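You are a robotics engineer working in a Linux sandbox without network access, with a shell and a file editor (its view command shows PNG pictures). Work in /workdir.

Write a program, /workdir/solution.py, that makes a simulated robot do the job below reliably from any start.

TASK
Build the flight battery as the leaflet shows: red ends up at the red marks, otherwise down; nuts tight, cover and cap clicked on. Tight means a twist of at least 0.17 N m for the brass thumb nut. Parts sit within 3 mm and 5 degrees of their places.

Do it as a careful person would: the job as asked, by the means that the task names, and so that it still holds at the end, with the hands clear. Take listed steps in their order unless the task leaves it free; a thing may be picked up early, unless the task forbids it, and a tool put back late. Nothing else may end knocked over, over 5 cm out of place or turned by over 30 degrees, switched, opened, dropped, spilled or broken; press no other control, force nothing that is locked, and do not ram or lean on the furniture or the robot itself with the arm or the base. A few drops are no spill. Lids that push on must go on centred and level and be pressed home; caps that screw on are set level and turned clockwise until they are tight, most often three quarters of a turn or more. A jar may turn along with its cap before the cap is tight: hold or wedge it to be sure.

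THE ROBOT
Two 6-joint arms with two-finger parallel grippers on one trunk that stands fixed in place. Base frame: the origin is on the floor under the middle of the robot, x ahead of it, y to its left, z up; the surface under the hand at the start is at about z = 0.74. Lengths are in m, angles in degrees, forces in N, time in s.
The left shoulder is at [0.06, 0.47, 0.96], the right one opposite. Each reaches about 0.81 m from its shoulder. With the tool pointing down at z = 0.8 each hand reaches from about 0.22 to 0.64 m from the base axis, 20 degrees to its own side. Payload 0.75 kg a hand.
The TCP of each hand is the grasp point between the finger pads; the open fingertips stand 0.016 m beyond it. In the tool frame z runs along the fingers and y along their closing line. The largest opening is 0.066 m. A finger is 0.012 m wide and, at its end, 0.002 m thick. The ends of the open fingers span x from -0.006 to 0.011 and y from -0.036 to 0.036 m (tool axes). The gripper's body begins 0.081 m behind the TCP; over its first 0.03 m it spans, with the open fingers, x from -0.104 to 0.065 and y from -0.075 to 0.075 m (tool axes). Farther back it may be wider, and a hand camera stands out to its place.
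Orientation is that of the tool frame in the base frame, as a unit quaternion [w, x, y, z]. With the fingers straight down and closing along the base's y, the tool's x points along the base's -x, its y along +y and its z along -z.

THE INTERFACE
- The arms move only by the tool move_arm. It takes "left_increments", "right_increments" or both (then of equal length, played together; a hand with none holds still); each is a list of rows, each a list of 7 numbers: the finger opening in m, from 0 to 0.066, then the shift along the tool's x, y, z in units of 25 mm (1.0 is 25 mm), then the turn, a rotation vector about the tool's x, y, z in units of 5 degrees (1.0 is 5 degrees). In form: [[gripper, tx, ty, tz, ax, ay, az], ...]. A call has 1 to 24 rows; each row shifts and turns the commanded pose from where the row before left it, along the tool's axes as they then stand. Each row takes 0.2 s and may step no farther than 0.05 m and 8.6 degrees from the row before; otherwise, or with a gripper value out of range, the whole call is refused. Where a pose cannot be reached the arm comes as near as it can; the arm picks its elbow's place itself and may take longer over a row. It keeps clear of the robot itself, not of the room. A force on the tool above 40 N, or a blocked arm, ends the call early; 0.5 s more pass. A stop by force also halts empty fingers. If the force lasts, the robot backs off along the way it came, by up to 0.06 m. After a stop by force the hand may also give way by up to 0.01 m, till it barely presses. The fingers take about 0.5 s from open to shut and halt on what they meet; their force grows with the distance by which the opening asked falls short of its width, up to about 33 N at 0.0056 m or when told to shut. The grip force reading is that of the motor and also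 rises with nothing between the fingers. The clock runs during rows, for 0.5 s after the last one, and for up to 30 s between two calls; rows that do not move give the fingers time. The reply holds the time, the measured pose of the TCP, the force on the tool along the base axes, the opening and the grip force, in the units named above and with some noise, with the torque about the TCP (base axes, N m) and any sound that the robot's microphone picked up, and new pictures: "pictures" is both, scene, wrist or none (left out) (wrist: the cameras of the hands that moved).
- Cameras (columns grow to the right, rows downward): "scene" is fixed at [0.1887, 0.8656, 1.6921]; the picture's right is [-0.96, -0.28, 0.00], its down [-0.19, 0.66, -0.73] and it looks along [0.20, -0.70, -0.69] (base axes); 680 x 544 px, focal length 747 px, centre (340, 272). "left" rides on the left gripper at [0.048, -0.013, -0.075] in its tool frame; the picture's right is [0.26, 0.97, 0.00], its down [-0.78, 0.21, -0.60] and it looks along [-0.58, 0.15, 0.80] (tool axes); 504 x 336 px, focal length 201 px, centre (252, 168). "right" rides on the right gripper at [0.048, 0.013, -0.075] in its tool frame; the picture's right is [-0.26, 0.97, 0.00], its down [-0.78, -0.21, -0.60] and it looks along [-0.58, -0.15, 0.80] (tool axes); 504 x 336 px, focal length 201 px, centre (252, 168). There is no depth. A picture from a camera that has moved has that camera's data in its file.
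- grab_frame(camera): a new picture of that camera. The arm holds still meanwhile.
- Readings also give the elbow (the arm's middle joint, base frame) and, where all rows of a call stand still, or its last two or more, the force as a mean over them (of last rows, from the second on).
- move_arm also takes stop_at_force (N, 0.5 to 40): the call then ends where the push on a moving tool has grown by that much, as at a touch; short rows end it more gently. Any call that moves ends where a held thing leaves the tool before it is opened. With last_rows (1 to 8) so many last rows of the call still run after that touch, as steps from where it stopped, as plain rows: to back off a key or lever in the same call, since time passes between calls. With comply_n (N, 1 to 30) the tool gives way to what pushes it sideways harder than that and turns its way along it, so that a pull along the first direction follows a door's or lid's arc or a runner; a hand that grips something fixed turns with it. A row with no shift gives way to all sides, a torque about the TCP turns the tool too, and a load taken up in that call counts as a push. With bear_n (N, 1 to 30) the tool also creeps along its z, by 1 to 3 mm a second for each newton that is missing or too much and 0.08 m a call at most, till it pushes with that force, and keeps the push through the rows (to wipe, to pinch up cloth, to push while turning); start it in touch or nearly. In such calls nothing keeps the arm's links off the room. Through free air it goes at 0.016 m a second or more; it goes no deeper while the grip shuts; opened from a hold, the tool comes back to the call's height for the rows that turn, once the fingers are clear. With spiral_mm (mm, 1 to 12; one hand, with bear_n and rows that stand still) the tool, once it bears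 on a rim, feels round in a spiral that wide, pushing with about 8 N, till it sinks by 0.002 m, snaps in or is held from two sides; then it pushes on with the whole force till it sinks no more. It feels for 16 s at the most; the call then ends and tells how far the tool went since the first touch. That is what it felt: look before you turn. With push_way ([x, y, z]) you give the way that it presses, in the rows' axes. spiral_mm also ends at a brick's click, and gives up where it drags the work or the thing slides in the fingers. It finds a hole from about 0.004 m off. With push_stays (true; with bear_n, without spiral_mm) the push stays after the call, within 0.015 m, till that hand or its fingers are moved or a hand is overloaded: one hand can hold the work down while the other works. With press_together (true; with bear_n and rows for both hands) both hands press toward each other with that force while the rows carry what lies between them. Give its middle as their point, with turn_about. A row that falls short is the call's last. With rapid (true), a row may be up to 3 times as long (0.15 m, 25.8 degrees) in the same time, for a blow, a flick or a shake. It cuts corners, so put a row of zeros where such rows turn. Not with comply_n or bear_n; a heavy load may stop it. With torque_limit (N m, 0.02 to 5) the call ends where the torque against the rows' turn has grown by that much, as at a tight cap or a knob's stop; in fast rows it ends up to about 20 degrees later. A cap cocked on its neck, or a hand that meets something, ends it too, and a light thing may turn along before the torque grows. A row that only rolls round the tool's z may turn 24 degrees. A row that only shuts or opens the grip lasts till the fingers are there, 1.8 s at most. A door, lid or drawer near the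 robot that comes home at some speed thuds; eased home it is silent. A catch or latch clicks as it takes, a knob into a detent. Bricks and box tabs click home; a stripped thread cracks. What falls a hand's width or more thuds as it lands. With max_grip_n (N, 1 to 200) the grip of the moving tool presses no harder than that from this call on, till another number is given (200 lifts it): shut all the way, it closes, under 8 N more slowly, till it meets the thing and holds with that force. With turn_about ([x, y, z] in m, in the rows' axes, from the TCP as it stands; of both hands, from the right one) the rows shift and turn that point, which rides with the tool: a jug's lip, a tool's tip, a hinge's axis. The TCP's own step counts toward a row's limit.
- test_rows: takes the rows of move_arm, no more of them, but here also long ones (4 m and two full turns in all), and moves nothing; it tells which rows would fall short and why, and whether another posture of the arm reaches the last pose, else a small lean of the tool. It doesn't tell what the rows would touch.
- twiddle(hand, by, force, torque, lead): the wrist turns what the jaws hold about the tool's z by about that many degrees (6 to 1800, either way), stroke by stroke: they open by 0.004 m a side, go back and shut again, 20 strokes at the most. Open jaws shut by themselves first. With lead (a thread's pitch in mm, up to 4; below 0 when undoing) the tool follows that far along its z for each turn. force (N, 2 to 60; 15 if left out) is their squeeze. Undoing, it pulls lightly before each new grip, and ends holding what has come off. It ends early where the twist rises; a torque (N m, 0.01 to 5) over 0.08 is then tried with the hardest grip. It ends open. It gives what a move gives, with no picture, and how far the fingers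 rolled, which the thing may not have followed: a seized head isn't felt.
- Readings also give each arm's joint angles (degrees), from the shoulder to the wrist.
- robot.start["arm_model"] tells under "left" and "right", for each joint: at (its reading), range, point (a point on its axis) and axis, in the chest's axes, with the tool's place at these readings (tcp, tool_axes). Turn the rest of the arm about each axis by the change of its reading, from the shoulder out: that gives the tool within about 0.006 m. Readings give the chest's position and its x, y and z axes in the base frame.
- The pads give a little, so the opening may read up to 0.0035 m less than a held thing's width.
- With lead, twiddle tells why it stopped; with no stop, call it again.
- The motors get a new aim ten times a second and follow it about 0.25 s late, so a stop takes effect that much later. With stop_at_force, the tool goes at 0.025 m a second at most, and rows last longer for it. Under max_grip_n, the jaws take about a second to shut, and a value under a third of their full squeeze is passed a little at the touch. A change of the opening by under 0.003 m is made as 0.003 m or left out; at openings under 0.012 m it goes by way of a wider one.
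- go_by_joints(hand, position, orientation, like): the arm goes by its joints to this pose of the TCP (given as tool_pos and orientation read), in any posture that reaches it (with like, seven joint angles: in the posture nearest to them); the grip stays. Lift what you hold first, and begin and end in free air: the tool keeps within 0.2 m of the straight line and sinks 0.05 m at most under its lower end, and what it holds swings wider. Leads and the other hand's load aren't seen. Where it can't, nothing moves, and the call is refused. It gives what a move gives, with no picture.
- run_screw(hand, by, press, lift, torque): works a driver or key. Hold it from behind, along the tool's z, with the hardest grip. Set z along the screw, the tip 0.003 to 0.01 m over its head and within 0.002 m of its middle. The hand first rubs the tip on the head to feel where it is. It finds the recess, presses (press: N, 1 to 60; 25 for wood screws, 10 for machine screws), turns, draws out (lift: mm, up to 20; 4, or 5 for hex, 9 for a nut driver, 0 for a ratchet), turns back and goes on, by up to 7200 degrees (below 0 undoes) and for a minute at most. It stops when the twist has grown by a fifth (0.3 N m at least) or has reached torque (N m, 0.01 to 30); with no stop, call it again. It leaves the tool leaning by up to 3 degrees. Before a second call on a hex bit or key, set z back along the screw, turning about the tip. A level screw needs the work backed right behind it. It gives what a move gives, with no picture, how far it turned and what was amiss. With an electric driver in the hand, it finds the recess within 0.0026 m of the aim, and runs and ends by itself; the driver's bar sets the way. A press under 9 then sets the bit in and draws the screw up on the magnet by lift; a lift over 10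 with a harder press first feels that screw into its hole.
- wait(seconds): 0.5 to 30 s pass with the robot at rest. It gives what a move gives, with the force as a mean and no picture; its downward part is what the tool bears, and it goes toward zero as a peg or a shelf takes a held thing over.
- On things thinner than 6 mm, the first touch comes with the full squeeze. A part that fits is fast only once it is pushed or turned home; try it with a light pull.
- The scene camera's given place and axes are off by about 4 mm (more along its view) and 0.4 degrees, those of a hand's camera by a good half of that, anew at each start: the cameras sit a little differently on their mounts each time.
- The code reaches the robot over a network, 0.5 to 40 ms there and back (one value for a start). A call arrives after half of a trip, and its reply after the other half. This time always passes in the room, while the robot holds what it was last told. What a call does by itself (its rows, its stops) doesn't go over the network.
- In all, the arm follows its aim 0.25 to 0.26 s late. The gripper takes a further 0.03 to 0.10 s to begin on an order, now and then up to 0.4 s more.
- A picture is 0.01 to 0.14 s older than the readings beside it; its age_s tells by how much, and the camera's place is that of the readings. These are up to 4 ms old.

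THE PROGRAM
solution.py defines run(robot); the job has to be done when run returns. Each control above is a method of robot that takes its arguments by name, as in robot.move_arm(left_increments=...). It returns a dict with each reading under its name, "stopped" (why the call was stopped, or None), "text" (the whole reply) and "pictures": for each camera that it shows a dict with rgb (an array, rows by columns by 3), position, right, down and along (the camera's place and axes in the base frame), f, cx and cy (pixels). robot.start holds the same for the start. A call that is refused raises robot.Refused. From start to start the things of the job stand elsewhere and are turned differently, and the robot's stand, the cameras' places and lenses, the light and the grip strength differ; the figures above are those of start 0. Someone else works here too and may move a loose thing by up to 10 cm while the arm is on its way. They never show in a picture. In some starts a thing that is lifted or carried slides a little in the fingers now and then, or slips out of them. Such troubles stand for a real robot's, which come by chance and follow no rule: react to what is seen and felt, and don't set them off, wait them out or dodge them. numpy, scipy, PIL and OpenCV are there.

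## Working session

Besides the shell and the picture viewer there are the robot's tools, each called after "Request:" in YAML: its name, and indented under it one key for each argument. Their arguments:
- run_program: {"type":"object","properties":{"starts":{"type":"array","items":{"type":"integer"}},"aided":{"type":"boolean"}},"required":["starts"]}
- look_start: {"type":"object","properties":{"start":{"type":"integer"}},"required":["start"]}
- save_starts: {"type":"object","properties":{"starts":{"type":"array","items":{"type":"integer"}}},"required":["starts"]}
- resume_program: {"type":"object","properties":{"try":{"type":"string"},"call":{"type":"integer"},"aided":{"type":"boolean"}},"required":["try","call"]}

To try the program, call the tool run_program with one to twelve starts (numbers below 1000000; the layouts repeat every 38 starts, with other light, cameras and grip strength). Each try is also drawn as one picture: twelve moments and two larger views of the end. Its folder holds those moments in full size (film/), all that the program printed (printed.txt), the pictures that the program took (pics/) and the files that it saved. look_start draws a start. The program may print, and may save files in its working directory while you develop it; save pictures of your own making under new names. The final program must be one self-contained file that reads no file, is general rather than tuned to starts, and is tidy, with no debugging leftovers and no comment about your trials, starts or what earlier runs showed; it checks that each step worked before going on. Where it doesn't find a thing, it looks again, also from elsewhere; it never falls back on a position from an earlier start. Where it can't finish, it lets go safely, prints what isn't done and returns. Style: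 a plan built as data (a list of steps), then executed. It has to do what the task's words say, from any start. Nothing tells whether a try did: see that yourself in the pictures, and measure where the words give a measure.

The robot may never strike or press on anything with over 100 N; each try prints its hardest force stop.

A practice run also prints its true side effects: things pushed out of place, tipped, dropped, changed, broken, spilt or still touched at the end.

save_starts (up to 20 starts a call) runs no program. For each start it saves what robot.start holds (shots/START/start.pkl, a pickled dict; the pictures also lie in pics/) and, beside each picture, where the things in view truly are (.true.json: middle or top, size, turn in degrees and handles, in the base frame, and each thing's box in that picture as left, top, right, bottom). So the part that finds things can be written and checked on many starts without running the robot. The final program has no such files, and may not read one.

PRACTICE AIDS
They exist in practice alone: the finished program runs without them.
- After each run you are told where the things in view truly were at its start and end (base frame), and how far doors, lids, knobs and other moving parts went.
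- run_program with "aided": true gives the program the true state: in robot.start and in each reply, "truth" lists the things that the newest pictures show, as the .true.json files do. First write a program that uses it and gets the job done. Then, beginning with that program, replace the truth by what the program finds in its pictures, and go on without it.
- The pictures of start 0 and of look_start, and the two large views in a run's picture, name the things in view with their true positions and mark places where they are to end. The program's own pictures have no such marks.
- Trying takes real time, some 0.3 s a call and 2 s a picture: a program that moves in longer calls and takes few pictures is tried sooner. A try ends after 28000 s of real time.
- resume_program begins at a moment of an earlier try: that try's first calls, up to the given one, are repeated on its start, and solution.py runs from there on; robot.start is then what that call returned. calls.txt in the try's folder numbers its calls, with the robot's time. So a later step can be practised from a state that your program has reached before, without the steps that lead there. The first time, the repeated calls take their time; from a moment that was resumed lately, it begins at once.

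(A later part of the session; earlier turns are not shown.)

```bash
cd /workdir && ls && wc -l src/*.py && cat build.sh && cat src/a_geo.py src/b_parts.py src/c_view.py
```

```text
__pycache__
bench.py
build.sh
cases
check.py
dev_head.py
drop1.py
e.py
ex.py
full.py
jobs.py
lib
linkfit.py
moved.py
pics
planall.py
runs
shots
slid2.py
slides.py
solution.py
src
src_034
src_039
src_040
src_042
src_044
src_045
start0
stat_lower.py
t.py
t1.py
t10.py
t11.py
t12.py
t2.py
t3.py
t4.py
t5.py
t6.py
t7.py
t8.py
t9.py
tools_m.py
tr.py
v
worst.py
  228 src/a_geo.py
  103 src/b_parts.py
  254 src/c_view.py
  124 src/d_arm.py
  206 src/e_world.py
  221 src/f_motion.py
  227 src/g_look.py
  310 src/h_hand.py
  280 src/i_jobs.py
 1953 total
#!/bin/sh
cd /workdir; cat src/[a-y]_*.py dev_head.py jobs.py $1 > solution.py; python3 -m py_compile solution.py
import collections
import contextlib
import copy
import functools
import itertools

import cv2
import numpy as np
from scipy.spatial import ConvexHull
from scipy.spatial.transform import Rotation

rad, deg, norm = np.radians, np.degrees, np.linalg.norm
X, Y, Z = np.eye(3)
TABLE, TABLE_SIDE = 740.0, 400.0


# ---------------------------------------------------------------- poses (mm)

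def turn(vector):
    return Rotation.from_rotvec(vector).as_matrix()


def turn_of(matrix):
    return Rotation.from_matrix(matrix).as_rotvec()


def about(axis, angle):
    """Rotation about coordinate axis 0, 1 or 2 by an angle in radians."""
    c, s = np.cos(angle), np.sin(angle)
    i, j = (axis + 1) % 3, (axis + 2) % 3
    R = np.eye(3)
    R[i, i], R[i, j], R[j, i], R[j, j] = c, -s, s, c
    return R


def pose(position=(0, 0, 0), rotation=np.eye(3)):
    T = np.eye(4)
    T[:3, :3], T[:3, 3] = rotation, position
    return T


def flat(x, y, z=0.0, yaw=0.0):
    return pose((x, y, z), about(2, rad(yaw)))


def inverse(T):
    return pose(-T[:3, :3].T @ T[:3, 3], T[:3, :3].T)


def apply(T, points):
    return np.asarray(points) @ T[:3, :3].T + T[:3, 3]


def nudged(T, twist):
    """T shifted by twist[:3] and turned about its own origin by twist[3:]."""
    return pose(T[:3, 3] + twist[:3], turn(twist[3:]) @ T[:3, :3])


def twist_between(A, B):
    return np.r_[B[:3, 3] - A[:3, 3], turn_of(B[:3, :3] @ A[:3, :3].T)]


def twist_at(point, axes=np.eye(3)):
    """Matrix that turns a twist about a point, given in these axes, into one about the origin."""
    return np.block([[axes, np.cross(np.eye(3), point) @ axes], [np.zeros((3, 3)), axes]])


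def spread(shift, angle):
    """Standard deviations of a twist, from millimetres and degrees."""
    return np.r_[np.ones(3) * shift, rad(np.ones(3) * angle)]


def shifted(T, vector):
    return pose(T[:3, 3] + vector, T[:3, :3])


def yaw_of(T):
    return deg(np.arctan2(T[1, 0] - T[0, 1], T[0, 0] + T[1, 1]))


def tilt_of(T):
    return deg(np.arccos(np.clip(T[2, 2], -1, 1)))


def unit(v):
    return v / np.maximum(norm(v, axis=-1, keepdims=True), 1e-9)


def wrapped(angle, period=360.0):
    return (angle + period / 2) % period - period / 2


# -------------------------------------------------------------------- solids

def line_samples(a, b, step=1.0):
    n = max(1, int(norm(b - a) / step))
    t = (np.arange(n) + 0.5)[:, None] / n
    return np.c_[a + t * (b - a), np.tile(unit(b - a), (n, 1))]


def ring_samples(x, y, z, r, step=1.0):
    a = np.linspace(0, 2 * np.pi, max(12, int(2 * np.pi * r / step)), endpoint=False)
    c, s, o = np.cos(a), np.sin(a), np.zeros_like(a)
    return np.c_[x + r * c, y + r * s, o + z, -s, c, o]


def thinned(points, step=3.0):
    return points[np.unique(np.floor(points / step), axis=0, return_index=True)[1]]


def through_tubes(eye, rays, tubes):
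    """Where each ray enters and leaves each upright tube (x, y, r)."""
    off = eye[:2] - tubes[:, :2]
    a = np.maximum((rays[:, :2] ** 2).sum(1), 1e-12)[:, None]
    b = rays[:, :2] @ off.T
    disc = b * b - a * ((off ** 2).sum(1) - tubes[:, 2] ** 2)
    root = np.sqrt(np.maximum(disc, 0))
    return np.where(disc > 0, (-b - root) / a, np.inf), np.where(disc > 0, (-b + root) / a, -np.inf)


class Solid:
    """A convex block or an upright rod, with upright holes through it."""

    def __init__(self, colour, planes, edges, span, tube=None, holes=(), traced=True, corners=None, shade=0.7):
        self.colour, self.planes, self.span = colour, np.array(planes, float), span
        self.traced, self.shade = traced, shade
        self.tube = None if tube is None else np.array([tube], float)
        self.holes = np.array(holes, float).reshape(-1, 3)
        rims = [ring_samples(x, y, z, r) for x, y, r in self.holes for z in span]
        self.edges = np.vstack(edges + rims)
        self.corners = thinned(self.edges[:, :3] if corners is None else corners)

    def outline(self, eye):
        """Points and tangents of all edges, with a rod's two limbs as seen from the eye."""
        if self.tube is None:
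            return self.edges
        x, y, r = self.tube[0]
        far = np.hypot(eye[0] - x, eye[1] - y)
        if far <= r:
            return self.edges
        angles = np.arctan2(eye[1] - y, eye[0] - x) + np.array([1, -1]) * np.arccos(r / far)
        limbs = [line_samples(*(np.array([x + r * np.cos(a), y + r * np.sin(a), z]) for z in self.span))
                 for a in angles]
        return np.vstack([self.edges] + limbs)

    def hit(self, eye, rays):
        """Distance along each ray to the solid, and whether it ends on the wall of a hole."""
        slope = rays @ self.planes[:, :3].T
        t = -(self.planes[:, :3] @ eye + self.planes[:, 3]) / np.where(slope == 0, 1e-12, slope)
        near = np.where(slope < 0, t, -np.inf).max(1)
        far = np.where(slope >= 0, t, np.inf).min(1)
        if self.tube is not None:
            t0, t1 = through_tubes(eye, rays, self.tube)
            near, far = np.maximum(near, t0[:, 0]), np.minimum(far, t1[:, 0])
        wall = np.zeros(len(rays), bool)
        if len(self.holes):
            t0, t1 = through_tubes(eye, rays, self.holes)
            inside = (t0 <= near[:, None]) & (near[:, None] < t1)
            wall = inside.any(1)
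            near = np.where(wall, np.where(inside, t1, -np.inf).max(1), near)
        return np.where((near < far) & (near > 0), near, np.inf), wall

    def distance(self, points):
        """How far points lie outside the solid's faces (holes left out), negative inside."""
        d = points @ self.planes[:, :3].T + self.planes[:, 3]
        if self.tube is not None:
            d = np.c_[d, norm(points[:, :2] - self.tube[0, :2], axis=1) - self.tube[0, 2]]
        return d.max(1)


def block(colour, half_x, half_y, z0, z1, x=0.0, y=0.0, **more):
    lo, hi = np.array([x - half_x, y - half_y, z0]), np.array([x + half_x, y + half_y, z1])
    planes = np.vstack([np.c_[np.eye(3), -hi], np.c_[-np.eye(3), lo]])
    corners = [np.where(k, hi, lo) for k in itertools.product((0, 1), repeat=3)]
    edges = [line_samples(a, b) for a, b in itertools.combinations(corners, 2) if (a != b).sum() == 1]
    return Solid(colour, planes, edges, (z0, z1), **more)


def rod(colour, r, z0, z1, x=0.0, y=0.0, bore=0.0, **more):
    edges = [ring_samples(x, y, z, r) for z in (z0, z1)]
    return Solid(colour, [(0, 0, 1, -z1), (0, 0, -1, z0)], edges, (z0, z1), (x, y, r),
                 [(x, y, bore)] if bore else (), **more)


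def hull(colour, corners, lines=()):
    corners = np.array(corners, float)
    shell = ConvexHull(corners)
    pairs = lines or {tuple(sorted(p)) for s in shell.simplices for p in itertools.combinations(s, 2)}
    edges = [line_samples(corners[a], corners[b], 1.0 if lines else 6.0) for a, b in pairs]
    return Solid(colour, np.unique(shell.equations.round(6), axis=0), edges,
                 (corners[:, 2].min(), corners[:, 2].max()), traced=bool(lines),
                 corners=np.vstack([line_samples(a, b, 4.0)[:, :3] for a, b in itertools.combinations(corners, 2)]
                                   + [corners]))


class Shape:
    def __init__(self, *solids):
        self.solids = solids
        self.points = np.vstack([s.corners for s in solids])
        self.boxes = np.array([(s.corners.min(0), s.corners.max(0)) for s in solids])
        self.middle = (self.points.min(0) + self.points.max(0)) / 2
        self.radius = norm(self.points - self.middle, axis=1).max() + 1

    def distance(self, points, enough):
        points = points[((points > self.boxes[:, 0].min(0) - enough) & (points < self.boxes[:, 1].max(0) + enough)).all(1)]
        if not len(points):
            return enough
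        near = ((self.boxes[:, 0] < points.max(0) + enough) & (self.boxes[:, 1] > points.min(0) - enough)).all(1)
        return min([enough] + [self.solids[k].distance(points).min() for k in np.flatnonzero(near)])


class Body:
    def __init__(self, kind, shape, T):
        self.kind, self.shape, self.T = kind, shape, T


def clearance(body, others, enough=15.0):
    """Room between a body and the others, as far as it is less than enough."""
    middle = apply(body.T, body.shape.middle)
    for other in others:
        if norm(apply(other.T, other.shape.middle) - middle) < body.shape.radius + other.shape.radius + enough:
            for a, b in ((body, other), (other, body)):
                enough = b.shape.distance(apply(inverse(b.T) @ a.T, a.shape.points), max(enough, 0)) if enough > 0 else enough
    return enough


def lowest(body):
    return (body.shape.points @ body.T[2, :3]).min() + body.T[2, 3]


# --------------------------------------------------------------------- parts
# Each part has its origin under its middle, x ahead and y to the left as it lies in the pack.

BEIGE = np.array([160.0, 145, 110])
SLATE, STEEL, BLUE, RED = (70, 70, 72), (150, 150, 148), (30, 65, 130), (200, 55, 40)
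TEAL, BLACK, GREEN, OLIVE = (55, 140, 110), (42, 41, 39), (30, 90, 45), (85, 105, 82)
ORANGE, COPPER, BRASS, YELLOW = (200, 85, 30), (150, 80, 35), (140, 100, 25), (195, 155, 25)
WHITE, PAPER = (200, 195, 180), (290, 280, 265)

COLUMNS = (-37.5, -12.5, 12.5, 37.5)
HOLES = [(x, y) for y in COLUMNS for x in (12.5, -12.5)]
STUDS = (-63.0, 63.0)
SLOTS = [(x, y) for y in (-75, -25, 25, 75) for x in (-25, 25)]
NEST_FLOOR, BLOCK_TOP, BOARD_TOP, STUD_TOP = 7.8, 34.0, 91.7, 105.0


def rack_shape(slots):
    return Shape(block(WHITE, 47, 97, 0, 18, traced=False), block(WHITE, 47, 97, 18, 22),
                 *[rod(TEAL, 10.25, 6, 75.5, x, y) for x, y in slots],
                 *[rod(STEEL, 9, 70, 75.6, x, y, traced=False) for x, y in slots])


def leaflet_shape(side, front):
    """The leaflet on its easel, with these margins."""
    profile = ((-96.5, 0), (-56, 80), (37.5, 265), (96.5, 265), (96.5, 0))
    corners = [(x - front, y, z) for y in (-210 - side, 210 + side) for x, z in profile]
    return Shape(hull(PAPER, corners, [(0, 1), (5, 6), (0, 5)]))


def base_shape(marked):
    return Shape(
        block(SLATE, 29, 81, 0, BLOCK_TOP, holes=[(x, y, 11.05) for x, y in HOLES]),
        block(BLACK, 25, 50, 7, 7.8, traced=False),
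        *[rod(COPPER, 7.5, 7, 8, x, y, traced=False) for x, y in HOLES],
        *[block(RED, 2.8, 8, 26.5, BLOCK_TOP + 0.25, np.sign(x) * 26.5, y) for x, y in marked],
        *[rod((110, 100, 85), 2.87, 30, 89, 0, y) for y in STUDS],
        *[rod((170, 170, 165), 2.9, 89, STUD_TOP, 0, y, traced=False) for y in STUDS],
        block(BLUE, 35.6, 87.65, -1.45, 7.6), block(STEEL, 44, 104, -NEST_FLOOR, -1.45, traced=False))


SHAPES = {
    "base": base_shape([]),
    "rack": rack_shape([]),
    "cell": Shape(rod(TEAL, 10.25, 0.3, 69.7)),
    "cell, red up": Shape(rod(TEAL, 10.25, 0.3, 57.8), rod(RED, 10.3, 57.8, 69), rod(STEEL, 4.5, 60, 70)),
    "cell, red down": Shape(rod(TEAL, 10.25, 12.2, 69.7), rod(RED, 10.3, 1, 12.2),
                            rod(STEEL, 9, 60, 70, traced=False)),
    "frame": Shape(
        block(BLACK, 24.45, 74, 0, 2.9, holes=[(x, y, 5) for x, y in HOLES] + [(0, y, 3.4) for y in STUDS]),
        *[rod(BLACK, 8, 1, 17, 0, y, bore=3.4) for y in STUDS],
        *[block(BLACK, 24.45, 3.25, 1, 7.5, 0, y) for y in (-50, -25, 0, 25, 50)],
        *[block(BLACK, 1.35, 50, 1, 7.5, x, 0) for x in (-23.1, 23.1)]),
    "link": Shape(block(COPPER, 20.5, 8, 0, 2.9, shade=1), block(ORANGE, 10.9, 5.9, 1, 13)),
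    "board": Shape(
        block(GREEN, 22, 74, 0, 1.5, holes=[(0, y, 3.4) for y in STUDS]),
        *[block((55, 70, 55), 15.7, 5.8, 1, 11, 0, y, traced=False) for y in (-19, 19)],
        *[block(STEEL, 15.7, 5.8, 11, 11.1, 0, y) for y in (-19, 19)],
        *[block((58, 58, 58), 2.9, 4.4, 1, 2.8, x, y) for x in (-12, 0, 12) for y in (-37.6, 37.6)],
        rod(BLACK, 9, 1, 25.5), rod((165, 125, 40), 7.5, 20, 33)),
    "nut": Shape(rod(BRASS, 12.5, 3.5, 14, bore=3.3), rod(BRASS, 8, 0, 4, bore=3.3, traced=False)),
    "cover": Shape(block(OLIVE, 29, 81, 0, 79, holes=[(0, 0, 11.5)]),
                   block((230, 165, 35), 0.2, 70.1, 58, 66.5, -29.1)),
    "cap": Shape(rod(YELLOW, 12.25, 0, 14)),
}

VIVID = ("link", "nut", "cap")
WEIGHTS = {"cell": 0.7, "cover": 1.0}

# What a part is found by: its hue (degrees), saturation and brightness (the table has 160), the height
# of that colour over the table, its area (mm2), the gaps that it may have, the yaws to try, and the
# least shares of its body and of its colour that have to show.
Look = collections.namedtuple("Look", "hue saturation brightness height area gap yaws bare likeness", defaults=(0.75, 0.55))
LOOKS = {
    "base": Look((195, 245), (0.3, 1), (25, 255), 10, (300, 9000), 30, (0,)),
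    "rack": Look((130, 190), (0.25, 1), (40, 255), 42, (700, 22000), 50, range(-90, 90, 9), 0.5, 0.35),
    "cell": Look((130, 190), (0.25, 1), (40, 255), 15, (300, 3500), 4, range(-90, 90, 15), 0.75, 0.35),
    "cover": Look((62, 165), (0.08, 0.42), (30, 190), 45, (5000, 40000), 10, range(-42, 43, 7)),
    "board": Look((85, 165), (0.2, 1), (25, 190), 2, (1500, 8000), 16, range(-88, 90, 8)),
    "frame": Look((0, 360), (0, 0.4), (5, 82), 6, (2500, 11000), 4, range(-88, 90, 8)),
    "link": Look((11, 33), (0.45, 1), (40, 999), 6, (200, 1400), 4, range(-90, 90, 12)),
    "nut": Look((33, 66), (0.48, 1), (40, 999), 8, (200, 1400), 4, (0,)),
    "cap": Look((33, 66), (0.48, 1), (40, 999), 8, (200, 1400), 4, (0,)),
}


# The ways in which a part may rest on the table, if not just on its underside.
STANCES = {"base": [flat(0, 0, NEST_FLOOR)], "cell": [flat(0, 0), pose((-35, 0, 10.25), about(1, np.pi / 2))]}


@functools.lru_cache(maxsize=32)
def hand_shape(opening):
    """The gripper in tool axes."""
    blade = np.array([(10, 0.1, 16.1), (-1.9, 0, 16.3), (7.9, 2.1, 16), (-1.5, 2.1, 16),
                      (20.9, 5.2, -40), (-21.8, 5.55, -40), (19.45, 26.5, -40), (-18, 26, -40)])
    root = np.array([(x, y, z) for y in (5.5, 27)
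                     for x, z in ((20.9, -38), (29, -46), (29, -55), (21, -81), (-21, -81), (-25, -52), (-21, -38))])
    fingers = [hull(BLACK, (corners + (0, opening / 2, 0)) * (1, side, 1), lines)
               for side in (1, -1) for corners, lines in ((blade, [(0, 1), (1, 5), (2, 6)]), (root, ()))]
    bulk = [block(BLACK, 32, 75, -112, -81, traced=False), block(BLACK, 32, 40, -200, -112, traced=False),
            block(BLACK, 36, 26, -165, -90, -68, traced=False), block(BLACK, 16, 30, -112, -77, 49, traced=False)]
    return Shape(*fingers, *bulk)


# ------------------------------------------------------------------ pictures

RANDOM = np.random.default_rng(0)
EDGE_NOISE = 0.9


def cast(bodies, eye, rays):
    """Depth, expected colour and index of the body that each ray meets first (-1: none)."""
    depth = np.full(len(rays), np.inf)
    colour = np.tile(BEIGE, (len(rays), 1))
    owner = np.full(len(rays), -1)
    for k, body in enumerate(bodies):
        to = apply(body.T, body.shape.middle) - eye
        rows = np.flatnonzero(to @ to - np.maximum(rays @ to, 0) ** 2 < body.shape.radius ** 2)
        if not len(rows):
            continue
        start, ways = apply(inverse(body.T), eye), rays[rows] @ body.T[:3, :3]
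        for solid in body.shape.solids:
            t, wall = solid.hit(start, ways)
            first = np.flatnonzero(t < depth[rows])
            top = start[2] + t[first] * ways[first, 2] > solid.span[1] - 1e-3
            shade = np.where(wall[first], 0.35, np.where(top, 1.0, solid.shade))
            depth[rows[first]], owner[rows[first]] = t[first], k
            colour[rows[first]] = shade[:, None] * solid.colour
    return depth, colour, owner


def contrast(a, b):
    """The part of the steps from colours a to b that holds in any light, and whether they have such a part."""
    sizes, grey = norm([a, b], axis=2), unit(unit(a + 10) + unit(b + 10))
    light = ((b - a) * grey).sum(1, keepdims=True) * grey
    step = b - a - light * np.clip(2.3 - sizes.max(0) / sizes.min(0), 0, 0.9)[:, None]
    firm = norm(step, axis=1) > 25
    return np.where(firm[:, None], step, b - a), firm


def coloured(look, colours):
    """Which of the colours are those of a look."""
    hsv = cv2.cvtColor(np.array(colours, np.float32).reshape(-1, 1, 3), cv2.COLOR_RGB2HSV).reshape(colours.shape)
    low, high = np.transpose([look.hue, look.saturation, look.brightness])
    return ((low <= hsv) & (hsv <= high)).all(-1)


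class Edges:
    """Points on model edges that a picture should show, with the colour step across each."""

    def __init__(self, **columns):
        self.__dict__.update(columns)

    def __len__(self):
        return len(self.point)

    def __getitem__(self, rows):
        return Edges(**{name: column[rows] for name, column in self.__dict__.items()})


class View:
    """A picture, with the pose T of its camera (x right, y down, z ahead)."""

    def __init__(self, picture):
        self.rgb = np.array(picture["rgb"], np.float32)
        self.f, self.centre = picture["f"], np.array([picture["cx"], picture["cy"]]) - 0.5
        axes = Rotation.from_matrix(np.c_[picture["right"], picture["down"], picture["along"]])
        self.T = pose(1000 * np.array(picture["position"]), axes.as_matrix())
        self.size = np.array(self.rgb.shape[1::-1])
        self.slopes = {}

    @property
    def eye(self):
        return self.T[:3, 3]

    def project(self, points):
        local = (points - self.eye) @ self.T[:3, :3]
        return np.where(local[..., 2:] > 5, local[..., :2] / np.maximum(local[..., 2:], 5), 99) * self.f + self.centre

    def rays(self, pixels):
        return unit(np.c_[(pixels - self.centre) / self.f, np.ones(len(pixels))] @ self.T[:3, :3].T)

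    def inside(self, pixels, margin=3):
        return ((pixels >= margin) & (pixels <= self.size - 1 - margin)).all(-1)

    def on_level(self, pixels, z):
        rays = self.rays(pixels)
        return self.eye + rays * ((z - self.eye[2]) / np.minimum(rays[:, 2:], -0.02))

    def sample(self, pixels, image=None, mode=cv2.INTER_LINEAR):
        where = np.ascontiguousarray(pixels, np.float32).reshape(len(pixels), -1, 2)
        found = cv2.remap(self.rgb if image is None else image, where, None, mode, borderMode=cv2.BORDER_REPLICATE)
        return found.reshape(pixels.shape[:-1] + (-1,))

    def silhouette(self, bodies):
        """Mask of the pixels that these bodies cover."""
        mask = np.zeros(self.rgb.shape[:2], np.uint8)
        for body in bodies:
            for solid in body.shape.solids:
                points = apply(body.T, solid.corners)
                pixels = self.project(points[(points - self.eye) @ self.T[:3, 2] > 6])
                if len(pixels) > 2:
                    cv2.fillConvexPoly(mask, cv2.convexHull(np.clip(pixels, -3000, 3000).astype(np.int32)), 1)
        return mask

    def balance(self, bodies, gain):
        """Scales the colours so that the bare table is beige; the old gain serves if little of it shows."""
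        grid = np.array([(x, y, TABLE) for x in range(300, 700, 12) for y in range(-380, 340, 12)], float)
        pixels = self.project(grid)
        pixels = pixels[self.inside(pixels)].astype(int)
        pixels = pixels[self.silhouette(bodies)[pixels[:, 1], pixels[:, 0]] == 0]
        colours = self.rgb[pixels[:, 1], pixels[:, 0]]
        if len(colours) > 40:
            gain = BEIGE / np.median(colours[colours.sum(1) > 0.7 * np.percentile(colours.sum(1), 80)], axis=0)
        self.rgb *= gain
        return gain

    def flow(self, points):
        """How the pixels of points move with a twist about the origin of the base frame."""
        R = self.T[:3, :3]
        local = (points - self.eye) @ R
        g = self.f / local[:, 2, None, None] * (R.T[:2] - (local[:, :2] / local[:, 2:])[:, :, None] * R[:, 2])
        return np.concatenate([g, np.cross(points[:, None], g)], axis=2)

    def trace(self, body, others, spacing=2.0):
        """The edges of a body that are neither hidden nor crowded by other edges."""
        bodies = [body] + others
        eye = apply(inverse(body.T), self.eye)
        rows = np.vstack([s.outline(eye) for s in body.shape.solids if s.traced])
        point = apply(body.T, rows[:, :3])
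        pixel = self.project(point)
        run = self.project(point + rows[:, 3:] @ body.T[:3, :3].T) - pixel
        length = norm(run, axis=1) * self.inside(pixel)
        edges = Edges(point=point, pixel=pixel, normal=unit(run)[:, ::-1] * (1, -1))
        edges = edges[np.diff(np.floor(np.cumsum(length) / spacing), prepend=0) > 0]
        way = edges.point - self.eye
        edges = edges[cast(bodies, self.eye, unit(way))[0] > norm(way, axis=1) - 0.7]
        sides = np.array([-0.4, 0.4, -1.8, 1.8])[:, None, None] * edges.normal + edges.pixel
        depth, colour, owner = (a.reshape(4, len(edges), *a.shape[1:])
                                for a in cast(bodies, self.eye, self.rays(sides.reshape(-1, 2))))
        edges.step, edges.firm = contrast(colour[2], colour[3])
        edges.outward = (owner[2] == 0) * 1.0 - (owner[3] == 0)
        size = norm(edges.step, axis=1)
        clean = (np.abs(((colour[:2] - colour[2:]) * unit(edges.step)).sum(2)) < 0.5 * size).all(0)
        hand = np.array([False] + [b.kind == "hand" for b in others] + [False])[owner]
        screened = hand & ((depth < norm(edges.point - self.eye, axis=1) + 2) | (body.kind not in VIVID))
        return edges[clean & ~screened.any(0) & (owner == 0).any(0) & (size > 12)]

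    def response(self, edges, pixels, blur):
        """How well the picture shows each edge at the given pixels (edges by trials by 2), 0 to 1."""
        if blur not in self.slopes:
            soft = cv2.GaussianBlur(self.rgb, (0, 0), blur)
            self.slopes[blur] = [cv2.Sobel(soft, -1, *d, ksize=1, scale=0.5) for d in ((1, 0), (0, 1))]
        gx, gy = (np.einsum("nmc,nc->nm", self.sample(pixels, s), unit(edges.step)) for s in self.slopes[blur])
        nx, ny = edges.normal.T[:, :, None]
        across = gx * nx + gy * ny - 0.7 * np.abs(gy * nx - gx * ny)
        expected = norm(edges.step, axis=1)[:, None] / (2.5 * np.hypot(blur, 1.0))
        return np.tanh(np.maximum(across, 0) / (0.6 * expected))

    def measure(self, edges, reach):
        """Offset of each edge in the picture along its normal (pixels), and the trust in it."""
        offsets = np.arange(-reach - 2, reach + 2.01, 0.5)
        along = edges.normal[:, ::-1] * (1, -1)
        spots = edges.pixel[:, None] + offsets[:, None] * edges.normal[:, None]
        profile = sum(self.sample(spots + k * along[:, None], mode=cv2.INTER_CUBIC) for k in (-0.7, 0, 0.7)) / 3
        slope, linear = (np.einsum("nkc,nc->nk", p[:, 2:] - p[:, :-2], unit(edges.step))
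                         for p in (profile, np.maximum(profile, 0) ** 1.8))
        offsets = offsets[1:-1]
        peaks = (slope[:, 1:-1] >= slope[:, :-2]) & (slope[:, 1:-1] > slope[:, 2:])
        favour = np.exp(-0.5 * (offsets[1:-1] / reach) ** 2) * (np.abs(offsets[1:-1]) <= reach)
        best = (slope[:, 1:-1] * peaks * favour).argmax(1) + 1
        rows = np.arange(len(edges))
        height = slope[rows, best] * peaks[rows, best - 1]
        linear = linear * (np.abs(offsets - offsets[best, None]) <= 2)
        lobe = np.maximum(linear - 0.4 * linear.max(1, keepdims=True), 0)
        offset = lobe @ offsets / np.maximum(lobe.sum(1), 1e-6)
        trust = np.clip(height / (0.08 * norm(edges.step, axis=1) + 3) - 0.5, 0, 1)
        return offset, trust * (np.abs(offsets[best]) <= reach)

    def search(self, body, others, S):
        """Tries poses of a body, spread by the covariance S. Gives the best score and that pose."""
        edges = self.trace(body, others, 3.0)
        if len(edges) < 10:
            return 0.0, body.T
        edges = edges[::1 + len(edges) // 150]
        root = np.linalg.cholesky(S)
        flow = self.flow(edges.point) @ twist_at(body.T[:3, 3]) @ root
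        _, swing, ways = np.linalg.svd(np.einsum("nk,nkj->nj", edges.normal, flow) / len(edges) ** 0.5, False)
        best, limit = np.zeros((1, 6)), np.inf
        for blur in (5.0, 3.0, 1.7, 1.0):
            if blur > 1 and (swing[0] < blur / 1.5 or 4 * blur > np.ptp(edges.pixel, axis=0).max()):
                continue
            count = 1500 if limit > swing[0] > 2 * blur else 400
            jumps = RANDOM.normal(size=(count, 6)) * np.minimum(1.2, limit / np.maximum(swing, 1e-9)) @ ways
            trials = np.vstack([best, best[np.arange(count) % len(best)] + jumps])
            pixels = edges.pixel[:, None] + (flow @ trials.T).transpose(0, 2, 1)
            score = self.response(edges, pixels, blur).mean(0) - 0.004 * (trials ** 2).sum(1)
            best, limit = trials[np.argsort(-score)[:5]], blur / 3
        return score.max(), nudged(body.T, root @ best[0])

    def refine(self, body, others, expected, S):
        """Moves a body onto its edges, held by a prior. Gives the share of them found and the new covariance."""
        prior = np.diag(np.r_[np.zeros(6), 0.2 ** -2])
        prior[:6, :6] = np.linalg.inv(S)
        for reach in (3.0, 2.0, 1.5):
            edges = self.trace(body, others)
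            if len(edges) < 14:
                return None, S
            offset, trust = self.measure(edges, reach)
            flow = self.flow(edges.point) @ twist_at(body.T[:3, 3])
            J = np.c_[np.einsum("nk,nkj->nj", edges.normal, flow), edges.outward]
            pull, change = prior @ np.r_[twist_between(expected, body.T), 0], np.zeros(7)
            for width in (1.0, 0.5, 0.33, 0.33):
                weight = trust / (1 + ((offset - J @ change) / (width * reach)) ** 2) / EDGE_NOISE ** 2
                H = J.T @ (weight[:, None] * J) + prior
                change = np.linalg.solve(H, J.T @ (weight * offset) - pull)
            body.T = nudged(body.T, change[:6])
        self.fitted = edges, offset - J @ change, trust  # dev
        found = (trust > 0.3) & (np.abs(offset - J @ change) < 0.8)
        return np.average(found, weights=np.where(edges.firm, 1, 0.25)), np.linalg.inv(H)[:6, :6]

    def bare(self, body, others):
        """Share of a body that lies in the picture and is not hidden by the others."""
        points = apply(body.T, body.shape.points[::1 + len(body.shape.points) // 150])
        way = points - self.eye
        return np.mean(self.inside(self.project(points)) & (cast(others, self.eye, unit(way))[0] > norm(way, axis=1) - 3))

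    def surface(self, body, others):
        """Seen and expected colours on a grid over what shows of a body, and those points in its axes."""
        pixels = self.project(apply(body.T, body.shape.points))
        low, high = np.clip([pixels.min(0), pixels.max(0)], 1, self.size - 2)
        pixels = np.stack(np.meshgrid(*np.linspace(low, high, 30).T), -1).reshape(-1, 2)
        rays = self.rays(pixels)
        depth, colour, owner = cast([body] + others, self.eye, rays)
        own = owner == 0
        return self.sample(pixels)[own], colour[own], apply(inverse(body.T), self.eye + rays[own] * depth[own, None])

    def likeness(self, body, others):
        """Share of what should show in a body's own colour that does."""
        seen, expected, _ = self.surface(body, others)
        due = coloured(LOOKS[body.kind], expected) if len(seen) else []
        return coloured(LOOKS[body.kind], seen[due]).mean() if any(due) else 0.0

    def blobs(self, look, others, bounds):
        """Middles of the patches of a part's colour, as they lie at its height within the bounds."""
        (x0, x1), (y0, y1) = bounds
        grid = np.stack(np.meshgrid(np.arange(x0, x1, 2.0), np.arange(y0, y1, 2.0), [TABLE + look.height]), -1)[:, :, 0]
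        pixels = self.project(grid)
        covered = cv2.dilate(self.silhouette(others), np.ones((5, 5), np.uint8))
        mask = (self.inside(pixels) & (unit(grid - self.eye)[..., 2] < -0.42) & coloured(look, self.sample(pixels))
                & (self.sample(pixels, covered, cv2.INTER_NEAREST)[..., 0] == 0))
        mask = cv2.morphologyEx(mask.astype(np.uint8), cv2.MORPH_OPEN, np.ones((2, 2), np.uint8))
        count, labels = cv2.connectedComponents(cv2.dilate(mask, np.ones((1 + look.gap // 2,) * 2, np.uint8)))
        patches = sorted((grid[(labels == k) & (mask > 0)] for k in range(1, count)), key=len, reverse=True)
        return [np.mean(cv2.boxPoints(cv2.minAreaRect(p[:, :2].astype(np.float32))), axis=0)
                for p in patches if look.area[0] <= 4 * len(p) <= look.area[1]]
```

```bash
cd /workdir && cat src/d_arm.py src/e_world.py
```

```text
# ---------------------------------------------------------------------- arms

UPPER_ARM, FOREARM, HAND = np.array([59.5, 0, 300]), 300.0, 199.8
LOWEST, HIGHEST = rad([-170, -100, 19, -170, 8, -170]), rad([170, 72, 165, 170, 120, 170])
STIFFNESS = np.array([43, 265, 227, 10, 37, 10.4])
DOWN, PAD = np.diag([-1.0, 1, -1]), np.array([4.0, 0, 12])


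def leaning(azimuth, lean, roll=0.0):
    """Tool axes: fingers down, leaning out toward the azimuth, rolled about their own axis (degrees)."""
    return about(2, rad(azimuth)) @ about(1, -rad(lean)) @ DOWN @ about(2, rad(roll))


class Linkage:
    """The joints of one arm: waist, shoulder, elbow, forearm roll, wrist pitch, wrist roll."""

    def __init__(self, shoulder):
        self.shoulder = np.array(shoulder, float)

    def chain(self, q):
        """Tool pose, joint axes and a point on each axis."""
        waist = about(2, q[0])
        fore = waist @ about(1, q[1] + q[2])
        rolled = fore @ about(2, q[3])
        tool = rolled @ about(1, q[4]) @ about(2, q[5])
        elbow = self.shoulder + waist @ about(1, q[1]) @ UPPER_ARM
        wrist = elbow + FOREARM * fore[:, 2]
        axes = np.array([Z, waist[:, 1], waist[:, 1], fore[:, 2], rolled[:, 1], tool[:, 2]])
        return pose(wrist + HAND * tool[:, 2], tool), axes, np.array([self.shoulder] * 2 + [elbow] + [wrist] * 3)

    def solve(self, T):
        """Joint angles for a tool pose; beyond its reach the arm is stretched toward it."""
        x, y, z = T[:3, 3] - HAND * T[:3, 2] - self.shoulder
        upper, offset = norm(UPPER_ARM), np.arctan2(UPPER_ARM[0], UPPER_ARM[2])
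        bend = np.arccos(np.clip((x * x + y * y + z * z - upper ** 2 - FOREARM ** 2) / (2 * upper * FOREARM), -1, 1))
        waist = np.arctan2(y, x)
        lift = np.arctan2(np.hypot(x, y), z) - np.arctan2(FOREARM * np.sin(bend), upper + FOREARM * np.cos(bend))
        M = (about(2, waist) @ about(1, lift + bend)).T @ T[:3, :3]
        return np.array([waist, lift - offset, bend + offset, np.arctan2(M[1, 2], M[0, 2]),
                         np.arccos(np.clip(M[2, 2], -1, 1)), np.arctan2(M[2, 1], -M[2, 0])])

    @staticmethod
    def spare(q):
        """Degrees left to the nearest joint limit."""
        return deg(min((q - LOWEST).min(), (HIGHEST - q).min()))


class Arm(Linkage):
    """An arm: its readings, its command, and the estimate of where its tool and camera truly are.

    Its errors are six joint offsets, a twist of the camera on its mount, and a small twist of the tool.
    """
    kind = "hand"
    DOUBT = np.r_[rad([1, 1.5, 2, 2, 3, 3]), spread(2.5, 0.3), spread(0.5, 0.15)]

    def __init__(self, side, start):
        self.side, self.sign = side, 1 if side == "left" else -1
        super().__init__((60, 470 * self.sign, 960))
        self.error, self.held, self.gain = np.zeros(18), None, np.ones(3)
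        self.read(start)
        self.mount = inverse(self.chain(self.q)[0]) @ View(start["pictures"][side]).T
        self.aim, self.stale, self.asked = self.neutral(self.q)[0], np.inf, 66.0

    def read(self, reply):
        w, x, y, z = reply[self.side + "_orientation"]
        self.q = self.solve(pose(1000 * np.array(reply[self.side + "_tool_pos"]), Rotation.from_quat([x, y, z, w]).as_matrix()))
        self.opening = 1000 * reply[self.side + "_grip_width"]
        self.force = np.array(reply[self.side + "_force"])
        self.shape = hand_shape(round(2 * max(self.opening, 0)) / 2)
        self.correct(0.0)

    def neutral(self, q):
        """The command that holds the joints at q against their sag, and the play that friction leaves each."""
        T, axes, _ = self.chain(q)
        out, levers = norm((apply(T, (0, 0, -HAND)) - self.shoulder)[:2]), axes[3:5] @ np.cross(Z, T[:3, 2])
        load = 0.0 if self.held is None else WEIGHTS.get(family(self.held.kind), 0.0)
        sag = rad([0, 0.0027 * out + 0.2 * load, 0.55 + 0.2 * load, *(0.28 + 0.3 * load) * levers, 0])
        return q - sag, rad([0.28, 0.0016 * out, 0.3, 0.12, 0.15, 0.4])

    @property
    def strain(self):
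        """How far the command lies under the one that would hold the tool still."""
        return (self.chain(self.neutral(self.q)[0])[0] - self.chain(self.aim)[0])[2, 3]

    def correct(self, change):
        self.error = self.error + change
        self.T = self.tool_at(self.q)

    def tool_at(self, q):
        return nudged(self.chain(q + self.error[:6])[0], self.error[12:])

    def joints_for(self, T):
        """The readings at which the tool truly stands at T."""
        return self.solve(nudged(T, -self.error[12:])) - self.error[:6]

    def over(self, T, height):
        """The readings from which a move of the shoulder alone brings the tool down by this height to T."""
        return self.joints_for(T) - np.eye(6)[1] * height / norm((T[:3, 3] - self.shoulder)[:2])

    def jacobian(self, point):
        """The twist about a point that each joint makes."""
        _, axes, pivots = self.chain(self.q + self.error[:6])
        return np.c_[np.cross(axes, point - pivots), axes].T

    @property
    def lens(self):
        return nudged(self.mount, self.error[6:12])

    @property
    def camera(self):
        return self.T @ self.lens

    def motion(self, size):
        """How the tool's pose depends on the unknowns, as a twist about the origin."""
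        M = np.zeros((6, size))
        M[:, self.rows] = np.c_[self.jacobian(np.zeros(3)), np.zeros((6, 6)), twist_at(self.T[:3, 3])]
        return M

    def camera_motion(self, size):
        M = self.motion(size)
        M[:, self.rows][:, 6:12] = twist_at(self.camera[:3, 3], self.T[:3, :3])
        return M


# ------------------------------------------------------- what is known so far

class Thing:
    """A part: its pose in the base frame or, while it is held, in the axes of that hand."""

    def __init__(self, kind, T):
        self.kind, self.shape, self.rest, self.hand, self.taken = kind, SHAPES[kind], T, None, None
        self.placed = self.clicked = False

    @property
    def T(self):
        return self.rest if self.hand is None else self.hand.T @ self.rest

    def become(self, kind):
        self.kind, self.shape = kind, SHAPES[kind]

    def correct(self, twist):
        self.rest = nudged(self.rest, twist)

    def motion(self, size):
        """How its pose depends on the unknowns, as a twist about the origin."""
        M = np.zeros((6, size)) if self.hand is None else self.hand.motion(size)
        M[:, self.rows] = twist_at(self.T[:3, 3], np.eye(3) if self.hand is None else self.hand.T[:3, :3])
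        return M


class World:
    """The things and the arms' errors, kept in one Kalman filter that the pictures feed."""
    PICTURE_DOUBT = np.diag(spread(0.12, 0.08) ** 2)

    def __init__(self, arms):
        self.arms, self.things, self.members, self.last_seen = arms, [], [], {}
        self.P, self.leaflet = np.zeros((0, 0)), []
        for arm in arms:
            self.enrol(arm, arm.DOUBT)

    def enrol(self, member, doubt):
        member.rows = slice(len(self.P), len(self.P) + len(doubt))
        self.P = np.pad(self.P, (0, len(doubt)))
        self.P[member.rows, member.rows] = np.diag(doubt ** 2)
        self.members.append(member)

    def add(self, kind, T, doubt):
        thing = Thing(kind, T)
        self.enrol(thing, doubt)
        self.things.append(thing)
        return thing

    def forget(self, thing):
        """Drops a thing that is no longer where it was; its last place tells where to look for it."""
        self.last_seen[family(thing.kind)] = np.r_[thing.T[:2, 3], TABLE]
        self.things.remove(thing)
        if thing.hand:
            thing.hand.held = None

    def loosen(self, thing, doubt, point=None):
        """Adds doubt to a thing's pose; the turn is about a point in the frame that it rests in."""
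        B = twist_at(np.zeros(3) if point is None else point - thing.rest[:3, 3])
        self.P[thing.rows, thing.rows] += B @ np.diag(doubt ** 2) @ B.T

    def put(self, thing, T, doubt, hand=None, point=None):
        """Starts a thing's pose afresh, at rest or in a hand."""
        thing.rest, thing.hand = T, hand
        self.P[thing.rows, :] = self.P[:, thing.rows] = 0
        self.loosen(thing, doubt, point)

    def drift(self, arm, distance):
        """The part of an arm's error that depends on its posture fades and renews as it moves."""
        keep = np.exp(-distance / 150.0)
        rows = slice(arm.rows.stop - 6, arm.rows.stop)
        self.P[rows, :] *= keep
        self.P[:, rows] *= keep
        self.P[rows, rows] += np.diag(arm.DOUBT[-6:] ** 2 * (1 - keep ** 2))
        arm.correct(np.r_[np.zeros(12), (keep - 1) * arm.error[12:]])

    def of(self, kind):
        return [t for t in self.things if t.kind.startswith(kind)]

    @property
    def base(self):
        return self.of("base")[0]

    @property
    def middle(self):
        """The y of the table's middle, where the base stands."""
        return self.base.T[1, 3] if self.things else 0.0

    def headroom(self, body):
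        """Room under a body, down to the table or, beyond its sides, to the things on the next tables."""
        _, y, z = apply(body.T, body.shape.points).T
        return (z - np.where(np.abs(y - self.middle) > TABLE_SIDE + 36, TABLE + 46, TABLE - 4)).min()

    def bodies(self, *without):
        return [b for b in self.things + self.arms + self.leaflet if b not in without]

    def view(self, arm, picture):
        view = View(picture)
        view.arm, view.T = arm, arm.camera
        arm.gain = view.balance(self.bodies(), arm.gain)
        return view

    def relative(self, view, body):
        """How the pose of a body, as the camera has it, depends on the unknowns; and its covariance."""
        size = len(self.P)
        A = twist_at(-body.T[:3, 3]) @ (body.motion(size) - view.arm.camera_motion(size))
        return A, A @ self.P @ A.T + self.PICTURE_DOUBT

    def match(self, view, body, S, start=None):
        """Fits a body to a picture. Gives the share of its edges that show, the doubt that is left, and that fit."""
        others = self.bodies(body)
        starts = [view.search(body, others, S)[1], body.T] if start is None else [start]
        probes = [Body(body.kind, body.shape, T) for T in starts]
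        return max(((*view.refine(probe, others, body.T, S), probe) for probe in probes), key=lambda fit: fit[0] or 0)

    def mind_cover(self, view):
        """Forgets the loose cover, which the hands have to pass, if a picture shows that it has been moved."""
        for cover in self.of("cover"):
            near = 60 < norm(cover.T[:2, 3] - self.base.T[:2, 3]) and norm(cover.T[:3, 3] - view.eye) < 430
            if near and not cover.hand and view.bare(cover, self.bodies(cover)) > 0.55:
                if (self.match(view, cover, self.relative(view, cover)[1])[0] or 1) < 0.48:
                    print("COVER FORGOTTEN", len(LOG))  # dev
                    self.forget(cover)

    def sight(self, view, body, least=0.6, start=None):
        """Fits a body to a picture; if enough of its edges show, all estimates learn from that.

        Gives True then, False if the body is not where it should be, None if it is out of sight.
        """
        view.T = view.arm.camera
        A, S = self.relative(view, body)
        share, after, probe = self.match(view, body, S, start)
        view.share = share  # dev
        if share is None:
            return None
        twist, seen = twist_between(body.T, probe.T), inverse(view.T) @ probe.T
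        view.surprise = twist @ np.linalg.solve(S, twist)  # dev
        if share < least or twist @ np.linalg.solve(S, twist) > 45:
            return False
        gain = np.linalg.solve(S, A @ self.P).T
        for _ in range(2):
            left = twist_between(body.T, view.arm.camera @ seen) - self.PICTURE_DOUBT @ np.linalg.solve(S, twist)
            for member in self.members:
                member.correct(gain[member.rows] @ left)
        self.P -= gain @ (S - after) @ gain.T
        self.P = (self.P + self.P.T) / 2
        view.T = view.arm.camera
        return True

    def spot(self, view, kind, bounds, shape):
        """Bodies of this kind that a picture shows on the table, apart from the known things; each with its stance."""
        look, others = LOOKS[kind], self.bodies()
        rough = 12.0 if kind == "cell" else max(4.0, 0.14 * shape.radius)
        S = np.diag(spread((rough, rough, 0.3 * rough), (1.2, 1.2, 5 if len(look.yaws) > 1 else 2)) ** 2)
        for (x, y), stance in itertools.product(view.blobs(look, others, bounds)[:8], STANCES.get(kind, [np.eye(4)])):
            guesses = [Body(kind, shape, flat(x, y, TABLE, yaw) @ stance) for yaw in look.yaws]
            if max(view.bare(guess, others) for guess in guesses[::3]) < look.bare - 0.05:
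                continue
            T = max((view.search(guess, others, S) for guess in guesses), key=lambda found: found[0])[1]
            starts = [T @ flat(0, along) for along in ((0, -25, 25) if kind == "frame" else (0,))]
            probes = [Body(kind, shape, start) for start in starts]
            shares = [view.refine(probe, others, probe.T, S)[0] or 0 for probe in probes]
            share, probe = max(shares), probes[np.argmax(shares)]
            view.last = share, view.bare(probe, others), view.likeness(probe, others)  # dev
            if share > 0.62 and view.bare(probe, others) > look.bare and view.likeness(probe, others) > look.likeness:
                if kind not in ("nut", "cap") or round_kind(view, probe, others) == kind:
                    yield probe, stance
                    others = self.bodies()

    def find_leaflet(self, view):
        """The leaflet stands behind the base. It is given a wide berth till a picture shows just where."""
        T = flat(*apply(self.base.T, (235, 0, 0))[:2], TABLE)
        probe, others = Body("leaflet", leaflet_shape(0, 0), T), self.bodies(*self.leaflet)
        S = np.diag(spread((8, 40, 1), (0.5, 0.5, 2.5)) ** 2)
        probe.T = view.search(probe, others, S)[1]
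        share, after = view.refine(probe, others, T, S)
        if (share or 0) > 0.85 and after[1, 1] < 6:
            self.leaflet = [Body("leaflet", leaflet_shape(8, 12), probe.T)]
        self.leaflet = self.leaflet or [Body("leaflet", leaflet_shape(60, 18), T)]

    def adopt(self, view, probe, stance):
        """Makes a spotted body a known thing."""
        foot = probe.T @ inverse(stance)
        T = flat(*foot[:2, 3], TABLE, yaw_of(foot)) @ stance
        thing = self.add(probe.kind, T, spread((30, 30, 0.5 if probe.kind == "base" else 0.2), (0.1, 0.1, 10)))
        thing.shape = probe.shape
        if not self.sight(view, thing, start=probe.T):
            self.things.remove(thing)


def family(kind):
    return kind.split(",")[0]


def round_kind(view, body, others):
    """Tells a nut, with its dark bore, from the cap; None if the picture is too coarse for that."""
    seen, _, points = view.surface(Body("cap", SHAPES["cap"], body.T), others)
    off, top = norm(points[:, :2], axis=1), points[:, 2] > 13.9
    middle, ring = seen[top & (off < 3)].sum(1), seen[top & (off > 6.5) & (off < 10)].sum(1)
    across = view.f * 6.6 * (view.eye[2] - body.T[2, 3]) / norm(view.eye - body.T[:3, 3]) ** 2
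    if len(middle) < 3 or len(ring) < 20 or across < 3:
        return None
    depth = middle.min() / np.median(ring)
    view.depth = depth, across  # dev
    return "nut" if depth < 0.8 else "cap" if depth > 0.88 else None
```

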